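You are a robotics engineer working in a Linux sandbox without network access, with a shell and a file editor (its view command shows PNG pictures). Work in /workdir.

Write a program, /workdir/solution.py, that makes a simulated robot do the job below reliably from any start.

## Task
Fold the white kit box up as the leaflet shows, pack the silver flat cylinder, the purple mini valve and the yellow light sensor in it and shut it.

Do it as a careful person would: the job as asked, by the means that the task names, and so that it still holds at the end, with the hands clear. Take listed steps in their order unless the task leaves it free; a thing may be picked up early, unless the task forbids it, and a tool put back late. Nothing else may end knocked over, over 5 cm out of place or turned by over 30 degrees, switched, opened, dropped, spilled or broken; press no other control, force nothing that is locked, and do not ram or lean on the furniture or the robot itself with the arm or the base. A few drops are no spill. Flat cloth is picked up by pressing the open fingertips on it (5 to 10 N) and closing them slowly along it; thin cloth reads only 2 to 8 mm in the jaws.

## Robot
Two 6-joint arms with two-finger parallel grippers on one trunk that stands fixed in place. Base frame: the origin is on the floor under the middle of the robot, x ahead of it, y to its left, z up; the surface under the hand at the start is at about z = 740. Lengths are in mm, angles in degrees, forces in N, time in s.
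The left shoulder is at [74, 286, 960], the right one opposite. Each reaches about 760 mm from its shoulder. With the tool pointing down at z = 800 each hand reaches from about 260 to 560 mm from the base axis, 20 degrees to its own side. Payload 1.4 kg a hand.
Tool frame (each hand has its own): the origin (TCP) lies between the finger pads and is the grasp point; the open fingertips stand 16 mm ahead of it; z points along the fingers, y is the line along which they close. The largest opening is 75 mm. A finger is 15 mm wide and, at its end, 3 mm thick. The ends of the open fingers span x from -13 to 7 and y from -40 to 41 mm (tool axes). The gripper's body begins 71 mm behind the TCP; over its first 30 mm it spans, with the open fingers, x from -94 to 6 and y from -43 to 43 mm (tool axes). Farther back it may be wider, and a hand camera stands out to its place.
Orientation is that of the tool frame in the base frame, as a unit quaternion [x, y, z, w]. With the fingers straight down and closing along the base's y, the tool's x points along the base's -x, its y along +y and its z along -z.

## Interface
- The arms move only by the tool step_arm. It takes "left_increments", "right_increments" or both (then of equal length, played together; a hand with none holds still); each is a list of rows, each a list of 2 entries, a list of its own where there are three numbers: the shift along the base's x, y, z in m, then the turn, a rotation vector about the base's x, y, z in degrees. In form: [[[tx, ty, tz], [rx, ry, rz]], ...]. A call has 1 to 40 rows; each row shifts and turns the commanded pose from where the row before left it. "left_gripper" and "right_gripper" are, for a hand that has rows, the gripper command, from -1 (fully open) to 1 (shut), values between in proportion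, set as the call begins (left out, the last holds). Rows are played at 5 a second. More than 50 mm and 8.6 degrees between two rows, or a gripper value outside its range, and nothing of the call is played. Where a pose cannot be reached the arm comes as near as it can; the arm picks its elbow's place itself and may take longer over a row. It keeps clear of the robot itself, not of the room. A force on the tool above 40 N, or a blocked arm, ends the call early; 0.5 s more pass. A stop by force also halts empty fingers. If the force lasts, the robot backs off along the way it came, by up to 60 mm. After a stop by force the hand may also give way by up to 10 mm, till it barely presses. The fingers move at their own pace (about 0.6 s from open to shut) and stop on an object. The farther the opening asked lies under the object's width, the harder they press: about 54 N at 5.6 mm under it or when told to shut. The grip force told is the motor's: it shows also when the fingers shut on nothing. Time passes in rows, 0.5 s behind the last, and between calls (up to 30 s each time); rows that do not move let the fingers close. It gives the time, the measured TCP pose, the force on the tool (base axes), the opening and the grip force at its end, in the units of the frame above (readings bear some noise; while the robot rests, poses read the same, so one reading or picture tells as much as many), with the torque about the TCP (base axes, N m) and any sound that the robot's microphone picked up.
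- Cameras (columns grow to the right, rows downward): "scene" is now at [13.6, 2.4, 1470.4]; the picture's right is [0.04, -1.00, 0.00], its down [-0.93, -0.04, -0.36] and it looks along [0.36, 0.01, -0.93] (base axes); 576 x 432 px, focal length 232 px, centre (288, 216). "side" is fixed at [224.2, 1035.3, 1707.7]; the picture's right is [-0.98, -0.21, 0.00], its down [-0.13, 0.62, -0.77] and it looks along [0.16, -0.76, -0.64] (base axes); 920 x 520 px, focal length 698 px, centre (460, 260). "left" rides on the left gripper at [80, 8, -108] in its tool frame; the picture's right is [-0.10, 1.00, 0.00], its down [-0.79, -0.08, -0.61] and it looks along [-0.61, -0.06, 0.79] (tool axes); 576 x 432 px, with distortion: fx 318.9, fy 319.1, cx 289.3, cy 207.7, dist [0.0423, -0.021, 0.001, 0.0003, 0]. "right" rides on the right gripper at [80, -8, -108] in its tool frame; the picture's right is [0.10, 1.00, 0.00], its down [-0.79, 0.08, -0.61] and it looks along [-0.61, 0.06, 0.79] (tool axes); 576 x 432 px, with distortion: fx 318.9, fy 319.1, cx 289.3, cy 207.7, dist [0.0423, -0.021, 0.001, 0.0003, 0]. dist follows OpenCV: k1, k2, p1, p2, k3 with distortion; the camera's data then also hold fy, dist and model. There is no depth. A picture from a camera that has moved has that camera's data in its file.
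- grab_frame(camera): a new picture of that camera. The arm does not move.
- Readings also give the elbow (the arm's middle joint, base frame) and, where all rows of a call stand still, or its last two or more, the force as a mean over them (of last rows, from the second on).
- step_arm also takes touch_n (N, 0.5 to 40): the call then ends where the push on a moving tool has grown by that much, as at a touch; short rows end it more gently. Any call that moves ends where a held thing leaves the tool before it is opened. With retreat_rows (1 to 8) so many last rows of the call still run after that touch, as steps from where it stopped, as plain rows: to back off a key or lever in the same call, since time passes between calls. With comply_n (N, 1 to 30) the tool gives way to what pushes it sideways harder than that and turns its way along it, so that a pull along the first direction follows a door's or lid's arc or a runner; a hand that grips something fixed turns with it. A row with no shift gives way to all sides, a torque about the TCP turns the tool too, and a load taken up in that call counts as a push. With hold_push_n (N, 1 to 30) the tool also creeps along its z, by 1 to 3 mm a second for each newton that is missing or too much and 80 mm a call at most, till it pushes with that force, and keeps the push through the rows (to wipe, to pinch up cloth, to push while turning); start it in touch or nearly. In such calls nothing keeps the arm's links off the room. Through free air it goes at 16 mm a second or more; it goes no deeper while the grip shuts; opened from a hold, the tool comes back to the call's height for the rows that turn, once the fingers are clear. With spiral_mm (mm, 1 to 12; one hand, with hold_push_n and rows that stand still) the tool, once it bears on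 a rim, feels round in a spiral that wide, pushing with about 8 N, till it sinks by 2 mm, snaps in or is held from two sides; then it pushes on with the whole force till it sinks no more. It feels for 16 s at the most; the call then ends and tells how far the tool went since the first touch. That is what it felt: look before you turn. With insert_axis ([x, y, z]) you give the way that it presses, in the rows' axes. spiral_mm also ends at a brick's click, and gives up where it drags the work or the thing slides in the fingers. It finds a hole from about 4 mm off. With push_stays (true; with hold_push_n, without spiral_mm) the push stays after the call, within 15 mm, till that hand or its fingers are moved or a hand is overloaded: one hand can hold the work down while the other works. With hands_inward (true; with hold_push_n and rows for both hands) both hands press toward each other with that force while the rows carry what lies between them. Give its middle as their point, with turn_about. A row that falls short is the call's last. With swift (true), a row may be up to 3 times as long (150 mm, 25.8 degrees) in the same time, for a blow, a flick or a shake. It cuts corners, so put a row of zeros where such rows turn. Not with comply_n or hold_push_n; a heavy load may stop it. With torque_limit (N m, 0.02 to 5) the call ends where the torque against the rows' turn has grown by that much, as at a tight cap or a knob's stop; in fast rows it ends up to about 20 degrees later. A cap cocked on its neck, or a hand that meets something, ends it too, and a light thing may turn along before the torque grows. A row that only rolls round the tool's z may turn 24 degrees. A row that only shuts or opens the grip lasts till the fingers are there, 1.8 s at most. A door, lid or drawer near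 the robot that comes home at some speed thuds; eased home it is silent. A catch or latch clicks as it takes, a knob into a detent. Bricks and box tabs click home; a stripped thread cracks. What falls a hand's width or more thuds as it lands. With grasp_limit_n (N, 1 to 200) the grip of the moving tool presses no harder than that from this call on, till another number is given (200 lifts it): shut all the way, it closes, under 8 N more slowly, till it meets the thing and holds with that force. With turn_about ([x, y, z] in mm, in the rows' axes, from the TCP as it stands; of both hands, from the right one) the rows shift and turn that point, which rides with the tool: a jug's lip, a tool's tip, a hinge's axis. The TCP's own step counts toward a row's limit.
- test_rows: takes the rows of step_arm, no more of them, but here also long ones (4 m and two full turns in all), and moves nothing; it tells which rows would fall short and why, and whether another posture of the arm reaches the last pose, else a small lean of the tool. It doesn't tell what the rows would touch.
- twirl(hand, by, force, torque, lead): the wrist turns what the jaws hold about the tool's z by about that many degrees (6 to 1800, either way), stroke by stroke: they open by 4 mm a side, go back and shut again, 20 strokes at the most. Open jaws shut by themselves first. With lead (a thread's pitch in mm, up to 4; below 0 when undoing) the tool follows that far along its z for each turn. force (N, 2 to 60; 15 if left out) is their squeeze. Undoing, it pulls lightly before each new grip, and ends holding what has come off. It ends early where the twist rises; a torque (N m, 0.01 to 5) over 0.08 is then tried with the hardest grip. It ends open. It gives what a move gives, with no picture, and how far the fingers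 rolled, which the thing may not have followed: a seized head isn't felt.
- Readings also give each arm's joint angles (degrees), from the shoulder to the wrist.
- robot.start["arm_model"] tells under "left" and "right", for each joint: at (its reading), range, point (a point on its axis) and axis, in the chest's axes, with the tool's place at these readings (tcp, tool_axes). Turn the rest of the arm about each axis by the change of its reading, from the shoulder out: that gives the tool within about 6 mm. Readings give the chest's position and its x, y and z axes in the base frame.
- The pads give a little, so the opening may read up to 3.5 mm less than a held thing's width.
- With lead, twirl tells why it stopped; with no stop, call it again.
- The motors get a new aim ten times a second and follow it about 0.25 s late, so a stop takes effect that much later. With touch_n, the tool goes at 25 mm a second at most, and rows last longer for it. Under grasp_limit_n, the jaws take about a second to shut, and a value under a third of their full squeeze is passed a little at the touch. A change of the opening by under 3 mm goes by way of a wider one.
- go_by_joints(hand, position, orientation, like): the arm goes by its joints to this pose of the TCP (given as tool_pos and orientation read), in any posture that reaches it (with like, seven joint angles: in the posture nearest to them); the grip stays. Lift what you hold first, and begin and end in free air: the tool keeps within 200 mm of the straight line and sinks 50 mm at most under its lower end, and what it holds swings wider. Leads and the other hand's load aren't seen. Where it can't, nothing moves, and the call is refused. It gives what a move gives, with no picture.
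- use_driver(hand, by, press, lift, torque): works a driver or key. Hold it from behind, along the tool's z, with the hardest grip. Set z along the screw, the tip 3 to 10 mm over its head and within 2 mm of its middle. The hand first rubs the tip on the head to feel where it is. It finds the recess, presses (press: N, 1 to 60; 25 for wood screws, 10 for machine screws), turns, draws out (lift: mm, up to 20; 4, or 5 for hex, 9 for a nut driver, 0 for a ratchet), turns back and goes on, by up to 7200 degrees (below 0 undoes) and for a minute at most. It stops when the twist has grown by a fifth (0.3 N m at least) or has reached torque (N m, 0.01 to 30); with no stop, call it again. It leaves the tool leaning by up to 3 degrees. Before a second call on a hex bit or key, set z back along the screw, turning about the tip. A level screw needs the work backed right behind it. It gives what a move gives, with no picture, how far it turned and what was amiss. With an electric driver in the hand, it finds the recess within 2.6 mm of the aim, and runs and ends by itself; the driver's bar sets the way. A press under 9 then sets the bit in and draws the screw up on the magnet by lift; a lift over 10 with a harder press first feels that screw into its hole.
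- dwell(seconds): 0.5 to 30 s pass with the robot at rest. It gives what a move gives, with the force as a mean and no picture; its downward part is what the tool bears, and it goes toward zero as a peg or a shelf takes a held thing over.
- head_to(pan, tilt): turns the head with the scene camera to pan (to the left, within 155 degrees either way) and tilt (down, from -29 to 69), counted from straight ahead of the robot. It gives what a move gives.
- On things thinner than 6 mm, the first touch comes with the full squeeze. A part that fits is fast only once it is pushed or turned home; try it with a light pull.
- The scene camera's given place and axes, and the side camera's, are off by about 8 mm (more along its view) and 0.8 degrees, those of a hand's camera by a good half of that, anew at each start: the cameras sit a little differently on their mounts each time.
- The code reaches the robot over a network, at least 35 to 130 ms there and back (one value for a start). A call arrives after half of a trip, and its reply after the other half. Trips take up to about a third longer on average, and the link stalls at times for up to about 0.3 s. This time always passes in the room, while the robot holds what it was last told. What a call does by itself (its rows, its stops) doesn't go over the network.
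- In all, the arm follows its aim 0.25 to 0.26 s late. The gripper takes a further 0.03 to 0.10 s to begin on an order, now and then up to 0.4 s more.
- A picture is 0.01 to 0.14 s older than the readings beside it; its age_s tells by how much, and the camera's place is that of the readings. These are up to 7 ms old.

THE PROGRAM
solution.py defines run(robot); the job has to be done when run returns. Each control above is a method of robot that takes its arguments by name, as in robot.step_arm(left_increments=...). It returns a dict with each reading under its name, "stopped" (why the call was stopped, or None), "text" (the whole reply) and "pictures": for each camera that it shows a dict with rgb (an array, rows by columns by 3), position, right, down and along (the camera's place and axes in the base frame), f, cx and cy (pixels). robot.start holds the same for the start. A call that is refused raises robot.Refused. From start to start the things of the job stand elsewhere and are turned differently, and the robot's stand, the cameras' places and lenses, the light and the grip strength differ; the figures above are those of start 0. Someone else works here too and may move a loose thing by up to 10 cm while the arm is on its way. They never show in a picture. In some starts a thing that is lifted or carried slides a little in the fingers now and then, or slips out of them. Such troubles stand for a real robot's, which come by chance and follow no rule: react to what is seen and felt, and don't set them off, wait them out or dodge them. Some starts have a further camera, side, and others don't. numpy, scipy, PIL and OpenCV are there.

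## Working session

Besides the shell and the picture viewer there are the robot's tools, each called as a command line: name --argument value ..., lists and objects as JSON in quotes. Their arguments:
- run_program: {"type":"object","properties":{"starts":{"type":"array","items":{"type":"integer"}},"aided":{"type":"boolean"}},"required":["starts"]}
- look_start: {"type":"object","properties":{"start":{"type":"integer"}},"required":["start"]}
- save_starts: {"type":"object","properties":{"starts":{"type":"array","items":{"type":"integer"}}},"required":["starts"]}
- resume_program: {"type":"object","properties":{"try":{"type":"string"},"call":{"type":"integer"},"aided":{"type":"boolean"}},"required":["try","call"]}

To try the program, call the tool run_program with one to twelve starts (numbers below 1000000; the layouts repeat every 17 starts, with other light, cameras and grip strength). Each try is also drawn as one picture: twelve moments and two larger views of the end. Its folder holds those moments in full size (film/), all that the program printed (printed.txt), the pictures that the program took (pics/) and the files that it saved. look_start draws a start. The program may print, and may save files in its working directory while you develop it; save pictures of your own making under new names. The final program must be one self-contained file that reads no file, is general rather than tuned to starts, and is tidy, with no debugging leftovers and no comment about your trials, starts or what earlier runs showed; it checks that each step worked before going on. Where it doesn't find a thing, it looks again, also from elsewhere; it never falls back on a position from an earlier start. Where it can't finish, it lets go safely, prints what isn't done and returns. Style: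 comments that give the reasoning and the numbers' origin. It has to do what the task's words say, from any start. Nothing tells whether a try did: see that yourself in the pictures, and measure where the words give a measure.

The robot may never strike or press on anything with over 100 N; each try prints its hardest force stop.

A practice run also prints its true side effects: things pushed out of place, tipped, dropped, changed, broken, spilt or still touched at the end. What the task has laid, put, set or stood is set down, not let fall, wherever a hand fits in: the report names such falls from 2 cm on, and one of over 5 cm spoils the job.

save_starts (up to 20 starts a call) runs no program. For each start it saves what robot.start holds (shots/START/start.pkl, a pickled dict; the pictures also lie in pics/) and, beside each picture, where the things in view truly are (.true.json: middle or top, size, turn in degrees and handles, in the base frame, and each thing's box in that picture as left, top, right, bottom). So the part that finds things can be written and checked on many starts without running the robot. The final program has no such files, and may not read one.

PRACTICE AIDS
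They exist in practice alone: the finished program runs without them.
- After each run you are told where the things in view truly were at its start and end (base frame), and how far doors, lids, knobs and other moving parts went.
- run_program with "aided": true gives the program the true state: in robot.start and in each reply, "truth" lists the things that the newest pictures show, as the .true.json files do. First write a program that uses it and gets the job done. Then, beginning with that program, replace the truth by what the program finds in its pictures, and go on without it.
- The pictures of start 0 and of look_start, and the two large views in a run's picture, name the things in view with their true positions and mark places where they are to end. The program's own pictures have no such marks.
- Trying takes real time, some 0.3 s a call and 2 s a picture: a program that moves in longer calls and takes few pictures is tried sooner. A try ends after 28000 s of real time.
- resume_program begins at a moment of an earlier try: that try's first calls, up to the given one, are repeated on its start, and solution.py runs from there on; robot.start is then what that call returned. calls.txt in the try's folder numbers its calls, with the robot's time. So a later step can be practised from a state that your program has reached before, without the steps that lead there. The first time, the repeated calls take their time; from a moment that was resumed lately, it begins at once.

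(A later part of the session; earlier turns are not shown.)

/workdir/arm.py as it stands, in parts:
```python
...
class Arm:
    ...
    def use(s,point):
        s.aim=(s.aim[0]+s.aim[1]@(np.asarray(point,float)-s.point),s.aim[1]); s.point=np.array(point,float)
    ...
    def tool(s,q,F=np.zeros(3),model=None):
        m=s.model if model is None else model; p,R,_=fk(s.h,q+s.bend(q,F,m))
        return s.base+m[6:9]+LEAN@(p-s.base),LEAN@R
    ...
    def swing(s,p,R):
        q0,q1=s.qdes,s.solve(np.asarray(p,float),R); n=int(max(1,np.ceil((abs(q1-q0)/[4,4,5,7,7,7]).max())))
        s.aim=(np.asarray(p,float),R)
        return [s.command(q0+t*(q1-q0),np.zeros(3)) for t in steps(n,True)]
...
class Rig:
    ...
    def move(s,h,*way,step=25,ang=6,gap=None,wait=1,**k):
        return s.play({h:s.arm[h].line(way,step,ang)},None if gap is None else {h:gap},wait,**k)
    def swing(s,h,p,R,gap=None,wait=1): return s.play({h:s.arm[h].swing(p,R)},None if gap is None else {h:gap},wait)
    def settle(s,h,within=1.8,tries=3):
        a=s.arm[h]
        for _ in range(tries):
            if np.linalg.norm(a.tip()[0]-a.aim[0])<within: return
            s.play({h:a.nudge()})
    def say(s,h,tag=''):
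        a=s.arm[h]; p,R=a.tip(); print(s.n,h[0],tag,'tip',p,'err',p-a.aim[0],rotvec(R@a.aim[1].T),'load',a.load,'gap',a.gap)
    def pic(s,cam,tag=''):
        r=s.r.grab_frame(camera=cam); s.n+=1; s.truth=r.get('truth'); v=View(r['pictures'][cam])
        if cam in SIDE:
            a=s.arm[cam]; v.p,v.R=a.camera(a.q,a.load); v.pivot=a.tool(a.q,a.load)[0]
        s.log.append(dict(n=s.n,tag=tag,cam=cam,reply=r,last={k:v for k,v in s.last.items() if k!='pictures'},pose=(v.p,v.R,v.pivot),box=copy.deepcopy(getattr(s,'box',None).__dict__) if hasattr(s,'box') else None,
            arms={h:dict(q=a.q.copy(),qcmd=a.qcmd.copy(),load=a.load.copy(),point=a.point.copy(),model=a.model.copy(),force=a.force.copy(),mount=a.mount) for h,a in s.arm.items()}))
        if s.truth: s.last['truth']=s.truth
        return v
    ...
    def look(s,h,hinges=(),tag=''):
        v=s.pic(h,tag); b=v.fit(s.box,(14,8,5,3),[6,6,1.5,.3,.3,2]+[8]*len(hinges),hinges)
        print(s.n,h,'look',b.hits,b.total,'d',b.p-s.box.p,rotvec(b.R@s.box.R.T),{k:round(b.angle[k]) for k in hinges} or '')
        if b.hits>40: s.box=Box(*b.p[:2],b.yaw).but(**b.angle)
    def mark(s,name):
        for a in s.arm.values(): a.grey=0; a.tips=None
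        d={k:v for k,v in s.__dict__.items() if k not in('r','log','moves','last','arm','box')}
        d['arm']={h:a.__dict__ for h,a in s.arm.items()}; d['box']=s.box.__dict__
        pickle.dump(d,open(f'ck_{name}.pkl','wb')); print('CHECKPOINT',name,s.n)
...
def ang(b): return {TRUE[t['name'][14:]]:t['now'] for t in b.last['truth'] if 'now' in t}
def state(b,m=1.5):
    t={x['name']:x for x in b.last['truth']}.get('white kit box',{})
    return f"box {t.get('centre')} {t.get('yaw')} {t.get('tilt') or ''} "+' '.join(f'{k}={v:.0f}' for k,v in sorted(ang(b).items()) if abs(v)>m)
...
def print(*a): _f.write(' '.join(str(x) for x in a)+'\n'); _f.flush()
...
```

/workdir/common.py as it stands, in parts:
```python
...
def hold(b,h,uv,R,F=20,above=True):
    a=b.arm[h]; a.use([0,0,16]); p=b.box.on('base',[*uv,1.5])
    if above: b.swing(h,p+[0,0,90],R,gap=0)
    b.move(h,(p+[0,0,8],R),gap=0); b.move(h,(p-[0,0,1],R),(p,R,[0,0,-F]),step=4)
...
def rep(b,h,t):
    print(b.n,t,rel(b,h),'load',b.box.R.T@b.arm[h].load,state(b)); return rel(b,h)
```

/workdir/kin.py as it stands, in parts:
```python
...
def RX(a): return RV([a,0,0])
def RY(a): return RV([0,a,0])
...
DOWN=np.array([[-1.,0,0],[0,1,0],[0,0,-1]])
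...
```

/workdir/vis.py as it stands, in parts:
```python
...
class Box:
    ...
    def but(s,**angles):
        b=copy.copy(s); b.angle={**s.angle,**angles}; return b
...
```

View /workdir/v/a.png

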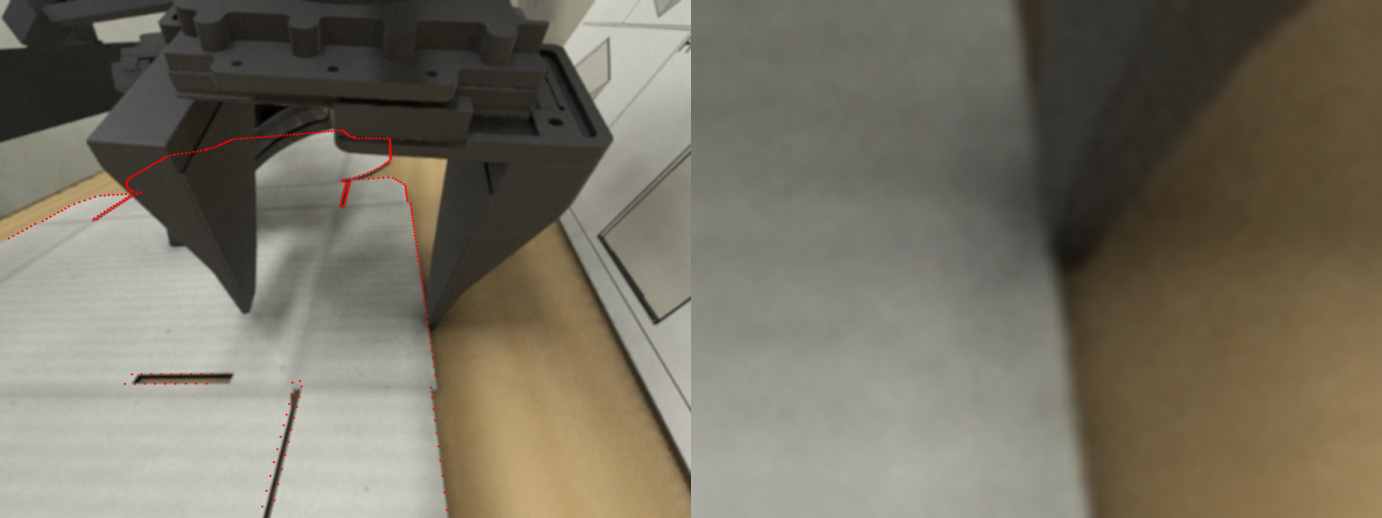

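```bash
cd /workdir; cat > e.py <<'E'
def main(b):
    h='right'; A=b.arm[h]; H=b.arm['left']; b.pic('side'); RH=RX(-25)@DOWN
    hold(b,'left',(0,40),RH,F=8); p=H.aim[0]
    b.move('left',(p,RH,[4,0,-8]),(p+[17,0,0],RH,[4,0,-8]),step=4); b.move('left',(p+[17,0,0],RH,[0,0,-5]),(p+[17,0,60],RH)); b.box.p=b.box.p+[15,0,0]; b.look('left')
    hold(b,'left',(0,10),RH,F=25,above=False); b.say('left'); b.mark('held')
    def go(t,*w,step=4,**k): b.move(h,*w,step=step,**k); return rep(b,h,t)
    for s,k in ((1,'+'),(-1,'-')):
        M=np.array([s,1,1]); O=np.zeros(3); side,ear='side'+k,'fear'+k; G=50
        def pose(lean): return b.box.R@RY(s*lean)@tool(90,15)
        def at(p,F=(0,0,0),lean=8): return (b.box.on('base',M*p+O-[0,0,1.5]),pose(lean),b.box.R@(M*F))
        def on(e,a,uvw,F=(0,0,0),lean=8): return (b.box.but(**{ear:e,side:a}).on(ear,M*uvw)+b.box.R@O,pose(lean),b.box.R@(M*F))
        sy=s*np.sign(pose(0)[0,1]); A.use([3,sy*G/2,17])
        b.swing(h,*at([130,-110,80])[:2],gap=G); b.look(h); go('over',at([145,-117,8]),step=25); b.settle(h)
        go('down',at([145,-117,-1]),at([145,-117,0],[0,0,-4]))
        q=go('push',at([137,-117,0],[-3,0,-4]),at([137,-117,0],[-7,0,-3])); O[:]=(q-M*[138,-117,0])*[1,1,0]
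        E=[138,-117,-1.5]
        go('e20',on(5,0,E,[-7,0,1]),on(20,0,E,[-7,0,2])); go('e45',on(33,2,E,[-6,1,2]),on(45,4,E,[-5,1,2])); go('e60',on(60,4,E,[-4,1,1])); b.pic(h)
        go('off',on(45,2,E,[-2,0,0]),on(45,0,[148,-117,-1.5]),gap=None); O[:]=0
        b.pic('side'); e=ang(b)[ear]; print(state(b))
        if e<12: go('up',at([120,-110,80]),step=20); continue
        A.use([0,0,8]); E=[116.5,-116,0]
        go('straddle',on(e,0,np.add(E,[0,0,15]),lean=0),gap=62); go('straddle',on(e,0,E,lean=0)); b.settle(h)
        go('grip',on(e,0,E,lean=0),gap=0,wait=5,grasp_limit_n=25); print('gap',A.gap); b.pic(h)
        for a in (20,40,60):
            go(f'a{a}',*[on(e,x,E,[-5*np.sin(np.radians(x)),0,5*np.cos(np.radians(x))],lean=-x) for x in(a-10,a)]); print('gap',A.gap)
        b.pic('side'); go('back',on(e,45,E,lean=-45),on(e,32,E,lean=-32)); go('open',on(e,32,E,lean=-32),gap=65,wait=3)
        go('up',on(e,32,np.add(E,[0,0,50]),lean=-15),step=15); b.pic('side'); a=ang(b)[side]; print(state(b))
        if a<12: continue
        G=70; A.use([3,sy*G/2,17])
        def arc(a,f,g,r=48.5,lean=8,w=0):
            t=np.radians(a); e=np.array([np.cos(t),0,np.sin(t)]); n=np.array([-e[2],0,e[0]])
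            return at(np.array([91.5,-55,1.5-w])+r*e,-f*e+n*g,lean)
        go('over',at([146,-55,60]),step=20,gap=G); go('beside',arc(a,0,0,57,w=18),step=15)
        go('a45',arc(a,4,0,w=14),arc(45,4,3,w=12)); go('a90',arc(60,3,4,w=12),arc(75,2,4,w=12),arc(90,1,5,w=12),step=6); b.pic(h)
        go('a130',arc(110,0,5,38),arc(130,0,5,38,15),step=6); go('a170',arc(150,0,6,38,15),arc(170,0,10,38,15),step=6)
        b.pic('side')
        go('back',arc(150,0,3,38,15),arc(120,0,2,40),arc(90,0,0,42),arc(70,0,0,50),step=10)
        go('up',at([120,-55,80]),step=20)
    b.pic('side')
E
./mk 026 calib
```

```text
CHECKPOINT calib 35
runs/026_start9
```

resume_program --try "026_start9" --call 35 --aided true

```text
start 9: the program ran to its end; ended at 161 s after 40 calls; force stops 0; side effects: kit box is still touched; kit box right side is still touched; picture: runs/028_start9/film.png
truly, at the start (base frame, mm): white kit box middle [349.0, -75.0, 741.0], turned 2.0 degrees; silver flat cylinder middle [301.0, 320.0, 749.0], turned -109.0 degrees; white kit box inside top [349.0, -74.0, 743.0], turned 2.0 degrees; purple mini valve middle [376.0, -560.0, 749.0], turned -61.0 degrees; yellow light sensor middle [538.0, -286.0, 749.0], turned 55.0 degrees; white kit box inner wall middle [354.0, -235.0, 741.0], turned to 0.0 degrees (shut 90.0, open 0.0); white kit box left back ear middle [230.0, 26.0, 741.0], turned to 0.0 degrees (shut 90.0, open 0.0); white kit box wall top middle [353.0, -209.0, 741.0], turned to -0.0 degrees (shut 90.0, open 0.0); white kit box front wall middle [352.0, -181.0, 741.0], turned to -0.0 degrees (shut 90.0, open 0.0); white kit box back wall middle [346.0, 30.0, 741.0], turned to -0.0 degrees (shut 90.0, open 0.0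); white kit box left lid wing middle [237.0, 131.0, 741.0], turned to 0.0 degrees (shut 90.0, open 0.0); white kit box left side middle [233.0, -79.0, 741.0], turned to 0.0 degrees (shut 90.0, open 0.0); white kit box left front ear middle [237.0, -186.0, 741.0], turned to -0.0 degrees (shut 90.0, open 0.0); white kit box lid middle [343.0, 131.0, 741.0], turned to 0.0 degrees (shut 90.0, open 0.0); white kit box right front ear middle [468.0, -179.0, 741.0], turned to -0.0 degrees (shut 90.0, open 0.0); white kit box right back ear middle [461.0, 33.0, 741.0], turned to 0.0 degrees (shut 90.0, open 0.0)
truly, at the end (base frame, mm): white kit box middle [367.0, -80.0, 741.0], turned 2.0 degrees; silver flat cylinder middle [301.0, 320.0, 749.0], turned -109.0 degrees; white kit box inside top [367.0, -78.0, 743.0], turned 2.0 degrees; purple mini valve middle [376.0, -560.0, 749.0], turned -61.0 degrees; yellow light sensor middle [538.0, -286.0, 749.0], turned 55.0 degrees; white kit box right front ear middle [446.0, -182.0, 764.0], turned to 27.2 degrees (shut 90.0, open 0.0); white kit box right side middle [456.0, -78.0, 766.0], turned to 94.2 degrees (shut 90.0, open 0.0); white kit box back wall middle [364.0, 26.0, 741.0], turned to 0.1 degrees (shut 90.0, open 0.0); white kit box front wall middle [370.0, -186.0, 741.0], turned to -0.0 degrees (shut 90.0, open 0.0); white kit box wall top middle [371.0, -213.0, 741.0], turned to 0.0 degrees (shut 90.0, open 0.0); white kit box left side middle [251.0, -83.0, 742.0], turned to 0.2 degrees (shut 90.0, open 0.0); white kit box right back ear middle [453.0, 28.0, 765.0], turned to 0.2 degrees (shut 90.0, open 0.0); white kit box inner wall middle [371.0, -240.0, 742.0], turned to -0.0 degrees (shut 90.0, open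 0.0); white kit box left back ear middle [248.0, 22.0, 742.0], turned to 0.2 degrees (shut 90.0, open 0.0); white kit box left front ear middle [254.0, -191.0, 742.0], turned to -0.0 degrees (shut 90.0, open 0.0); white kit box lid middle [361.0, 126.0, 742.0], turned to -0.1 degrees (shut 90.0, open 0.0)
truly, parts that move: white kit box inner wall turns from 90 (shut) to 0 (open) degrees: 0 at the start, 0 to 0 on the way, -0 at the end; white kit box left back ear turns from 90 (shut) to 0 (open) degrees: 0 at the start, 0 to 0.2 on the way, 0.2 at the end; white kit box wall top turns from 90 (shut) to 0 (open) degrees: -0 at the start, -0 to -0 on the way, 0 at the end; white kit box front wall turns from 90 (shut) to 0 (open) degrees: -0 at the start, -0 to 0.1 on the way, -0 at the end; white kit box back wall turns from 90 (shut) to 0 (open) degrees: -0 at the start, -0 to 0.1 on the way, 0.1 at the end; white kit box left lid wing turns from 90 (shut) to 0 (open) degrees: 0 at the start, 0 to 0.1 on the way, 0.1 at the end; white kit box left side turns from 90 (shut) to 0 (open) degrees: 0 at the start, 0 to 0.2 on the way, 0.2 at the end; white kit box left front ear turns from 90 (shut) to 0 (open) degrees: -0 at the start, -0 to -0 on the way, -0 at the end
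```

```bash
cd /workdir; ./lg
```

```text
42 left look 202 249 d [3.4 -3.9 0.2] [-0.1 -0.1 0.2] 
44 l tip [365.6 -67.4 739.8] err [-0.1 2.2 -3.2] [0.4 -0. 0.1] load [-0.7 0.4 -25.1] gap 0.0
CHECKPOINT held 44
46 right look 285 443 d [0.7 0.8 0.4] [0.1 0. 0.4] 
47 over [146. -117.1 8.3] load [0.2 0.1 -1.4] box [368, -79, 741] 2.0 
48 down [145.2 -116.8 0.5] load [-0.1 -0.1 -4. ] box [368, -79, 741] 2.0 
49 push [136.7 -115.4 1.4] load [-7.2 -0.2 -2.8] box [368, -79, 741] 2.0 
50 e20 [135.7 -115. 14.5] load [-6.6 0.6 0.9] box [368, -79, 741] 2.0 fear+=13 side+=6
51 e45 [132.6 -106. 34. ] load [-4.4 1.5 0.2] box [367, -79, 741] 2.0 fear+=43 side+=8
52 e60 [132. -97.7 40.6] load [-3.4 1.4 -1.5] box [367, -79, 741] 2.0 fear+=59 side+=8
54 off [145.8 -107. 28.6] load [-0.1 0.1 0.1] box [367, -79, 741] 2.0 fear+=28
box [367, -79, 741] 2.0 fear+=28
56 straddle [113.8 -106.1 28.6] load [0.2 0.1 0.8] box [367, -79, 741] 2.0 fear+=28
57 straddle [116.1 -112.7 18.5] load [0.1 -0.1 -0.6] box [367, -79, 741] 2.0 fear+=28
58 grip [116. -112.6 17.7] load [0.4 -0.2 -4.2] box [367, -79, 741] 2.0 fear+=27
gap 41.8
60 a20 [108.9 -112.3 25.1] load [-1.9 0.1 5.4] box [367, -79, 741] 2.0 fear+=27 side+=21
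gap 41.8
61 a40 [98.2 -112.7 29.3] load [1.3 0.5 -1.7] box [367, -80, 741] 2.0 fear+=27 side+=41
gap 41.8
62 a60 [90.1 -112.7 31.6] load [-6.2 0.2 4. ] box [367, -80, 741] 2.0 fear+=27 side+=61
gap 41.8
64 back [102.1 -115.1 28.1] load [1.4 0.4 -2.3] box [367, -80, 741] 2.0 fear+=27 side+=33
65 open [105.8 -112.1 31. ] load [-0.6 -0.2 0.1] box [367, -80, 741] 2.0 fear+=27 side+=29
66 up [82.3 -88. 70.7] load [1.2 0.2 -4.2] box [367, -80, 741] 2.0 fear+=27 side+=29
box [367, -80, 741] 2.0 fear+=27 side+=29
 note ['the left forearm leant on something, up to 5 N']
68 over [142.2 -67.8 54.6] load [-0.3 1.7 2.2] box [367, -80, 741] 2.0 fear+=27 side+=29
69 beside [141.2 -56.7 15. ] load [0.6 0.3 -3.1] box [367, -80, 741] 2.0 fear+=27 side+=29
70 a45 [124.6 -58.6 21.7] load [-5.2 0.2 -0.1] box [367, -80, 741] 2.0 fear+=27 side+=43
71 a90 [89. -58.6 37. ] load [-4.9 0.8 -0.9] box [367, -80, 741] 2.0 fear+=27 side+=94
73 a130 [88.9 -58.1 33.8] load [-6.1 1.2 -3.9] box [367, -80, 741] 2.0 fear+=27 side+=94
STOP ['right hand out of reach, approached as far as the arm can: row 4 (row 4: the arm would meet the other arm; short by 14.0 mm and 1.0 degrees)']
END Stop()
```

```bash
cd /workdir; cat > e.py <<'E'
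def main(b):
    h='right'; A=b.arm[h]; H=b.arm['left']; b.pic('side')
    def go(t,*w,step=4,**k): b.move(h,*w,step=step,**k); return rep(b,h,t)
    for s,k,tilt,lean,f in ((1,'+',10,0,9),(-1,'-',10,0,10)):
        M=np.array([s,1,1]); O=np.zeros(3); side,ear='side'+k,'fear'+k; G=60; V=-65
        def pose(lean): return b.box.R@RY(s*lean)@tool(90,tilt)
        def at(p,F=(0,0,0),lean=lean): return (b.box.on('base',M*p+O-[0,0,1.5]),pose(lean),b.box.R@(M*F))
        def arc(a,f,g,r=48.5,lean=lean,w=0):
            t=np.radians(a); e=np.array([np.cos(t),0,np.sin(t)]); n=np.array([-e[2],0,e[0]])
            return at(np.array([91.5,V,-w])+r*e,-f*e+n*g,lean)
        sy=s*np.sign(pose(0)[0,1]); A.use([3,sy*G/2,17]); lean+=4
        b.swing(h,*at([130,-110,80],lean=lean)[:2],gap=G); b.look(h); go('over',at([146,V,8],lean=lean),step=25); b.settle(h)
        go('down',at([146,V,-1],lean=lean),at([146,V,0],[0,0,-4],lean=lean))
        q=go('push',at([139,V,0],[-3,0,-4],lean=lean),at([139,V,0],[-f,0,-3],lean=lean)); O[:]=(q-M*[140,V,0])*[1,1,0]
        for a in (4,8,12,16,20,25,30):
            q=go(f'a{a}',arc(a,f,min(3.7,a*.3),lean=lean))
            if abs(q[0])<110: break
        go('off',at([150,V,25]),step=20); O[:]=0
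        go('up',at([130,-110,80]),step=20)
    b.pic('side')
E
./mk 028 held
```

```text
CHECKPOINT held 44
runs/028_start9
```

resume_program --try "028_start9" --call 44 --aided true

```text
start 9: the program ran to its end; ended at 120 s after 5 calls; force stops 0; side effects: kit box is still touched; picture: runs/029_start9/film.png
truly, at the start (base frame, mm): white kit box middle [349.0, -75.0, 741.0], turned 2.0 degrees; silver flat cylinder middle [301.0, 320.0, 749.0], turned -109.0 degrees; white kit box inside top [349.0, -74.0, 743.0], turned 2.0 degrees; purple mini valve middle [376.0, -560.0, 749.0], turned -61.0 degrees; yellow light sensor middle [538.0, -286.0, 749.0], turned 55.0 degrees; white kit box inner wall middle [354.0, -235.0, 741.0], turned to 0.0 degrees (shut 90.0, open 0.0); white kit box left back ear middle [230.0, 26.0, 741.0], turned to 0.0 degrees (shut 90.0, open 0.0); white kit box wall top middle [353.0, -209.0, 741.0], turned to -0.0 degrees (shut 90.0, open 0.0); white kit box front wall middle [352.0, -181.0, 741.0], turned to -0.0 degrees (shut 90.0, open 0.0); white kit box back wall middle [346.0, 30.0, 741.0], turned to -0.0 degrees (shut 90.0, open 0.0); white kit box left lid wing middle [237.0, 131.0, 741.0], turned to 0.0 degrees (shut 90.0, open 0.0); white kit box left side middle [233.0, -79.0, 741.0], turned to 0.0 degrees (shut 90.0, open 0.0); white kit box left front ear middle [237.0, -186.0, 741.0], turned to -0.0 degrees (shut 90.0, open 0.0); white kit box lid middle [343.0, 131.0, 741.0], turned to 0.0 degrees (shut 90.0, open 0.0); white kit box right front ear middle [468.0, -179.0, 741.0], turned to -0.0 degrees (shut 90.0, open 0.0); white kit box right back ear middle [461.0, 33.0,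 741.0], turned to 0.0 degrees (shut 90.0, open 0.0)
truly, at the end (base frame, mm): white kit box middle [368.0, -79.0, 741.0], turned 2.0 degrees; silver flat cylinder middle [301.0, 320.0, 749.0], turned -109.0 degrees; white kit box inside top [367.0, -77.0, 743.0], turned 2.0 degrees; purple mini valve middle [376.0, -560.0, 749.0], turned -61.0 degrees; yellow light sensor middle [538.0, -286.0, 749.0], turned 55.0 degrees; white kit box right front ear middle [487.0, -182.0, 742.0], turned to -0.0 degrees (shut 90.0, open 0.0); white kit box right side middle [483.0, -75.0, 742.0], turned to 0.2 degrees (shut 90.0, open 0.0); white kit box back wall middle [364.0, 27.0, 741.0], turned to 0.1 degrees (shut 90.0, open 0.0); white kit box left side middle [252.0, -83.0, 742.0], turned to 0.2 degrees (shut 90.0, open 0.0); white kit box front wall middle [372.0, -185.0, 742.0], turned to 0.1 degrees (shut 90.0, open 0.0); white kit box wall top middle [373.0, -212.0, 742.0], turned to -0.0 degrees (shut 90.0, open 0.0); white kit box right back ear middle [479.0, 30.0, 742.0], turned to 0.2 degrees (shut 90.0, open 0.0); white kit box left back ear middle [248.0, 22.0, 742.0], turned to 0.2 degrees (shut 90.0, open 0.0); white kit box inner wall middle [374.0, -239.0, 742.0], turned to -0.0 degrees (shut 90.0, open 0.0); white kit box left front ear middle [256.0, -191.0, 742.0], turned to -0.0 degrees (shut 90.0, open 0.0); white kit box lid middle [360.0, 127.0, 742.0], turned to -0.1 degrees (shut 90.0, open 0.0)
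truly, parts that move: white kit box inner wall turns from 90 (shut) to 0 (open) degrees: 0 at the start, 0 to 0 on the way, -0 at the end; white kit box left back ear turns from 90 (shut) to 0 (open) degrees: 0 at the start, 0 to 0.2 on the way, 0.2 at the end; white kit box wall top turns from 90 (shut) to 0 (open) degrees: -0 at the start, -0 to -0 on the way, -0 at the end; white kit box front wall turns from 90 (shut) to 0 (open) degrees: -0 at the start, -0 to 0.1 on the way, 0.1 at the end; white kit box back wall turns from 90 (shut) to 0 (open) degrees: -0 at the start, -0 to 0.1 on the way, 0.1 at the end; white kit box left lid wing turns from 90 (shut) to 0 (open) degrees: 0 at the start, 0 to 0.1 on the way, 0.1 at the end; white kit box left side turns from 90 (shut) to 0 (open) degrees: 0 at the start, 0 to 0.2 on the way, 0.2 at the end; white kit box left front ear turns from 90 (shut) to 0 (open) degrees: -0 at the start, -0 to -0 on the way, -0 at the end
```

```bash
cd /workdir; ./lg
```

```text
47 right look 240 444 d [1. 0.7 0.2] [0.1 0. 0.4] 
STOP ['right hand out of reach, approached as far as the arm can: row 6 (row 6: the arm would meet the other arm; short by 3.0 mm and 0.0 degrees)']
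END Stop()
```

```bash
cd /workdir && ls && wc -l *.py && cat mk
```

```text
__pycache__
arm.py
calib_outline.py
cam.py
common.py
crop.py
dev.py
e.py
errfit.py
errfit2.py
kin.py
last
lg
mk
model.py
mont.py
old
pics
runs
shots
solution.py
start0
t.py
v
vis.py
  187 arm.py
   68 calib_outline.py
   11 cam.py
   22 common.py
   10 crop.py
    9 dev.py
   20 e.py
   25 errfit.py
   68 errfit2.py
   46 kin.py
   17 model.py
   16 mont.py
  384 solution.py
    9 t.py
  108 vis.py
 1000 total
#!/bin/bash
# mk [run_number checkpoint_name]: build solution.py for an experiment
cd /workdir
( cat kin.py vis.py
if [ -n "$1" ]; then echo "RESUME='$(base64 -w0 runs/$1*/ck_$2.pkl)'"; grep "CHECKPOINT $2 " runs/$1*/log.txt >&2; ls -d runs/$1* >&2; else echo "RESUME=None"; fi
cat arm.py common.py e.py ) > solution.py; python3 -m py_compile solution.py
```

```bash
cd /workdir && cat kin.py vis.py
```

```text
import numpy as np, cv2, pickle
from scipy.spatial.transform import Rotation as Rot
np.set_printoptions(precision=1,suppress=True,linewidth=200)
def RV(v): return Rot.from_rotvec(np.radians(np.asarray(v,float))).as_matrix()
def RX(a): return RV([a,0,0])
def RY(a): return RV([0,a,0])
def RZ(a): return RV([0,0,a])
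def rotvec(R): return np.degrees(Rot.from_matrix(R).as_rotvec())
DOWN=np.array([[-1.,0,0],[0,1,0],[0,0,-1]])
SIDE={'left':1,'right':-1}
LIM=np.array([[-148,173],[-88,118],[2,175],[-88,88],[2,178],[-118,118]],float)
def ik(h,p,R):
    s=SIDE[h]; x,z=R[:,0],R[:,2]
    W=np.asarray(p,float)-44*x-166.3*z-[60,300*s,960]
    az=np.arctan2(W[1],W[0]); e=np.array([np.cos(az),np.sin(az),0]); n=np.array([-e[1],e[0],0])
    pitch=np.arctan2(-z[2],z@e)
    yaw=np.arcsin(np.clip(z@n,-1,1))
    r=W@e-20-74*np.cos(pitch); hgt=W[2]+74*np.sin(pitch)
    a,b=264.,np.hypot(245,60); d=np.hypot(r,hgt)
    c=(a*a+b*b-d*d)/(2*a*b)
    if abs(c)>1: return None
    inner=np.arccos(c); up=np.arctan2(hgt,r)+np.arccos((a*a+d*d-b*b)/(2*a*d))
    q2=90-np.degrees(up)
    fore=np.degrees(up-(np.pi-inner))-np.degrees(np.arctan2(60,245))
    q3=90-fore-q2
    q4=np.degrees(pitch)+fore
    x0=-(e*np.sin(pitch)+np.array([0,0,1])*np.cos(pitch))
    roll=np.degrees(np.arctan2(np.cross(x0,x)@z,x0@x))
    return np.array([-s*np.degrees(az),q2,q3,q4,90+s*np.degrees(yaw),-s*roll])
def margin(h,p,R):
    q=ik(h,p,R)
    if q is None: return -99.
    m=np.minimum(q-LIM[:,0],LIM[:,1]-q); m[2]=min(m[2],q[2]-20)
    return m.min()
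def tool(az,tilt=0,roll=0):
    """z leans by tilt toward azimuth az; roll 0 has the camera on the near/lower side"""
    return RZ(az)@RY(-tilt)@DOWN@RZ(roll)
def azim(h,p): return np.degrees(np.arctan2(p[1]-300*SIDE[h],p[0]-60))
def fk(h,q):
    """TCP, tool axes and the Jacobian (mm and radians) at joint angles q in degrees"""
    s=SIDE[h]; R=np.eye(3); p=np.array([60.,300*s,960]); ax=[];pt=[]
    for a,ang,off in (([0,0,-s],q[0],[20,0,0]),([0,1,0],q[1],[0,0,264]),([0,1,0],q[2]-90,[245,0,60]),([0,1,0],q[3],[74,0,0]),([0,0,s],q[4]-90,[0,0,0]),([-s,0,0],q[5],[166.3,0,-44])):
        ax.append(R@a); pt.append(p); R=R@RV(np.array(a)*ang); p=p+R@off
    ax=np.array(ax); pt=np.array(pt)
    return p,R@np.array([[0,0,1],[0,1,0],[-1,0,0.]]),np.vstack([np.cross(ax,p-pt).T,ax.T])
def joints(last,h): return np.delete(np.array(last[h+'_joint angles'],float),2)
from scipy.ndimage import map_coordinates,label
from scipy.optimize import least_squares
import copy
TABLE=740.; CARD=3.
def _both(pts): return pts+[(-u,v) for u,v in pts[::-1]]
def _panels():
    P={'base':(None,_both([(91.5,-81.5),(91.5,81.5)]),(0,0),(0,1)),
       'back':('base',_both([(92,81.5),(92,129.5)]),(0,81.5),(0,1)),
       'lid':('back',_both([(87.8,129.5),(87.8,282.6)]),(0,129.5),(0,1)),
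       'flap':('lid',_both([(82.7,282.6),(71,322)]),(0,282.6),(0,1)),
       'front':('base',_both([(92.3,-129.5),(92.3,-81.5)]),(0,-81.5),(0,-1)),
       'top':('front',_both([(88,-136.4),(88,-129.5)]),(0,-129.5),(0,-1)),
       'inner':('top',_both([(28,-184.5),(28,-187.5),(62,-187.5),(62,-184.5),(86,-184.5),(88,-136.4)]),(0,-136.4),(0,-1))}
    for s,k in((1,'+'),(-1,'-')):
        m=lambda pts:[(s*u,v) for u,v in pts][::s]
        P['side'+k]=('base',m([(91.5,-78.3),(140,-78.3),(140,78.3),(91.5,78.3)]),(91.5*s,0),(s,0))
        P['fear'+k]=('side'+k,m([(95,-140.5),(128,-140.5),(138,-120.5),(138,-78.3),(95,-78.3)]),(0,-78.3),(0,-1))
        P['bear'+k]=('side'+k,m([(95,78.3),(138,78.3),(138,112),(128,132.4),(95,132.4)]),(0,78.3),(0,1))
        P['wing'+k]=('lid',m([(87,134.5),(96.4,136.6),(107,145),(118,160),(127.6,178.7),(127.6,259.7),(87,275.8)]),(87*s,0),(s,0))
    return P
PANELS=_panels(); NAMES=list(PANELS)
def _edges(step=4.):
    """points along each panel's rim: place, outward normal, panel, and the panel beyond a crease (-1 at a cut)"""
    loops=[(n,PANELS[n][1]) for n in NAMES]+[('base',[(u,-74.9),(u+36,-74.9),(u+36,-79.4),(u,-79.4)]) for u in(27,-63)]
    out=[]
    for n,loop in loops:
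        loop=np.array(loop,float)
        for a,b in zip(loop,np.roll(loop,-1,0)):
            L=np.linalg.norm(b-a); normal=np.array([b[1]-a[1],a[0]-b[0]])/L
            for t in np.linspace(2.5/L,1-2.5/L,max(2,int(L/step))) if L>6 else []:
                x=a+t*(b-a); near=[i for i,m in enumerate(NAMES) if m!=n and cv2.pointPolygonTest(np.float32(PANELS[m][1]),tuple(x+1.2*normal),False)>0]
                out.append((*x,*normal,NAMES.index(n),near[0] if near else -1))
    return np.array(out)
_E=_edges(); _E=np.vstack([np.c_[_E,np.full(len(_E),s)] for s in(1,-1)])
E_FACE=_E[:,6]; E_AT=np.c_[_E[:,:2],E_FACE*CARD/2]; E_OUT=np.c_[_E[:,2:4],0*E_FACE]; E_PANEL=_E[:,4].astype(int); E_NEXT=_E[:,5].astype(int)
HULLS=[]
for _n in NAMES:
    _h=cv2.convexHull(np.float32(PANELS[_n][1]))[:,0]; _d=np.roll(_h,-1,0)-_h; _m=np.c_[_d[:,1],-_d[:,0]]/np.linalg.norm(_d,axis=1)[:,None]
    HULLS.append((_m,(_m*_h).sum(1)))
class Box:
    def __init__(s,x,y,yaw):
        s.p=np.array([x,y,TABLE+CARD/2]); s.R=RZ(yaw); s.angle=dict.fromkeys(NAMES,0.)
    @property
    def yaw(s): return np.degrees(np.arctan2(s.R[1,0],s.R[0,0]))
    def but(s,**angles):
        b=copy.copy(s); b.angle={**s.angle,**angles}; return b
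    def frames(s):
        F={None:(s.R,s.p)}
        for n,(parent,_,(u,v),(du,dv)) in PANELS.items():
            R,p=F[parent]; a=np.radians(s.angle[n]); K=np.array([[0,0,-du],[0,0,-dv],[du,dv,0.]])
            Q=R@(np.eye(3)+np.sin(a)*K+(1-np.cos(a))*K@K); F[n]=(Q,p+(R-Q)@[u,v,0])
        return np.array([F[n][0] for n in NAMES]),np.array([F[n][1] for n in NAMES])
    def on(s,name,uvw):
        R,p=s.frames(); i=NAMES.index(name); return p[i]+R[i]@np.asarray(uvw,float)
    def points(s,idx):
        R,p=s.frames(); k=E_PANEL[idx]; return np.einsum('nij,nj->ni',R[k],E_AT[idx])+p[k]
    def moved(s,d,pivot,hinges=()):
        b=s.but(**{n:s.angle[n]+a for n,a in zip(hinges,d[6:])}); Q=RV(d[3:6]); b.p=pivot+Q@(s.p-pivot)+d[:3]; b.R=Q@s.R; return b
class View:
    def __init__(s,pic):
        s.p=np.array(pic['position'],float)
        u,_,vt=np.linalg.svd(np.array([pic['right'],pic['down'],pic['along']],float).T); s.R=u@vt
        s.f=np.array([pic['f'],pic.get('fy',pic['f'])],float); s.c=np.array([pic['cx'],pic['cy']],float)
        s.dist=np.array(pic.get('dist',np.zeros(5)),float); s.rgb=pic['rgb']
        f=cv2.GaussianBlur(s.rgb.astype(np.float32),(0,0),.7); s.white=f[...,2]-.45*f[...,0]; s.light=f.max(2); s.pivot=s.p
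    def project(s,P):
        X=(np.asarray(P,float)-s.p)@s.R
        z=np.maximum(X[...,2],1e-3); x=X[...,0]/z; y=X[...,1]/z; r=np.minimum(x*x+y*y,2.5)
        k1,k2,p1,p2,k3=s.dist; g=1+r*(k1+r*(k2+r*k3))
        return np.stack([x*g+2*p1*x*y+p2*(r+2*x*x),y*g+p1*(r+2*y*y)+2*p2*x*y],-1)*s.f+s.c
    def inside(s,x,rim=3): return ((x>rim)&(x<np.array(s.rgb.shape[1::-1])-1-rim)).all(-1)
    def rim(s,box):
        """the rim points that this camera should see: their numbers, pixels and outward normals"""
        R,p=box.frames(); k=E_PANEL; P=np.einsum('nij,nj->ni',R[k],E_AT)+p[k]; ray=s.p-P; ray/=np.linalg.norm(ray,axis=1)[:,None]
        facing=(R[k,:,2]*ray).sum(1)*E_FACE; beyond=(R[E_NEXT,:,2]*ray).sum(1)*E_FACE
        x=s.project(P); idx=np.nonzero((facing>.12)&((E_NEXT<0)|(beyond<0))&s.inside(x)&((P-s.p)@s.R[:,2]>40))[0]
        free=np.ones(len(idx),bool)
        for i,(normals,offsets) in enumerate(HULLS):
            a=(s.p-p[i])@R[i]; b=(P[idx]-p[i])@R[i]; crosses=(b[:,2]*a[2]<0)&(k[idx]!=i)
            hit=b[:,:2]+(a[:2]-b[:,:2])*(b[:,2]/np.where(crosses,b[:,2]-a[2],1))[:,None]
            free&=~(crosses&((hit@normals.T-offsets).max(1)<1))
        idx=idx[free]; out=np.einsum('nij,nj->ni',R[k[idx]],E_OUT[idx]); x=x[idx]
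        t=s.project(P[idx]+np.cross(R[k[idx],:,2],out))-x; n=np.c_[t[:,1],-t[:,0]]/(np.linalg.norm(t,axis=1)[:,None]+1e-9)
        return idx,x,n*np.sign(((s.project(P[idx]+out)-x)*n).sum(1))[:,None]
    def match(s,box,reach):
        idx,x,n=s.rim(box); k=np.arange(-reach-1,reach+1.01,.5); X=x[:,None]+k[None,:,None]*n[:,None]
        w=map_coordinates(s.white,[X[...,1],X[...,0]],order=1,cval=np.nan); g=np.nan_to_num(w[:,:-4]-w[:,4:]); k=k[2:-2]
        if reach>4: g[cv2.erode(map_coordinates(s.light,[X[...,1],X[...,0]],order=1),np.ones((1,9)))[:,2:-2]<60]*=.3
        j=np.clip((np.minimum(g,45+g/10)*(1-.3*(k/reach)**2)).argmax(1),1,len(k)-2); i=np.arange(len(x))
        a,b,c=g[i,j-1],g[i,j],g[i,j+1]; off=k[j]+.5*np.clip(.5*(a-c)/np.minimum(a-2*b+c,-1e-6),-1,1); ok=b>14
        return idx[ok],(x+off[:,None]*n)[ok],n[ok],len(idx)
    def fit(s,box,reaches,sigma,hinges=()):
        """sigma: how far shift (mm), turn and hinges (degrees) are expected to be off"""
        d=np.zeros(6+len(hinges)); prior=np.diag(1/np.asarray(sigma,float)**2); H=prior; r=np.zeros(0); total=0
        for reach in reaches:
            idx,y,n,total=s.match(box.moved(d,s.pivot,hinges),reach)
            if len(idx)<8: break
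            f=lambda d:((s.project(box.moved(d,s.pivot,hinges).points(idx))-y)*n).sum(1)
            r=f(d); J=np.array([(f(d+e*.05)-r)/.05 for e in np.eye(len(d))]).T; scale=max(.5,reach/5); step=np.zeros(len(d))
            for _ in range(6):
                w=1/(scale**2+(r+J@step)**2)/4; H=J.T@(w[:,None]*J)+prior; step=-np.linalg.solve(H,J.T@(w*r)+prior@d)
            d=d+step; r=r+J@step
        b=box.moved(d,s.pivot,hinges); b.cov=np.linalg.inv(H); b.hits=int((abs(r)<1).sum()); b.total=total
        return b
    def draw(s,box):
        im=cv2.resize(s.rgb[...,::-1],None,fx=2,fy=2,interpolation=cv2.INTER_CUBIC)
        for x in s.rim(box)[1]: cv2.circle(im,tuple(np.round((x*2+.5)*4).astype(int).tolist()),5,(0,0,255),-1,cv2.LINE_AA,2)
        return im
```

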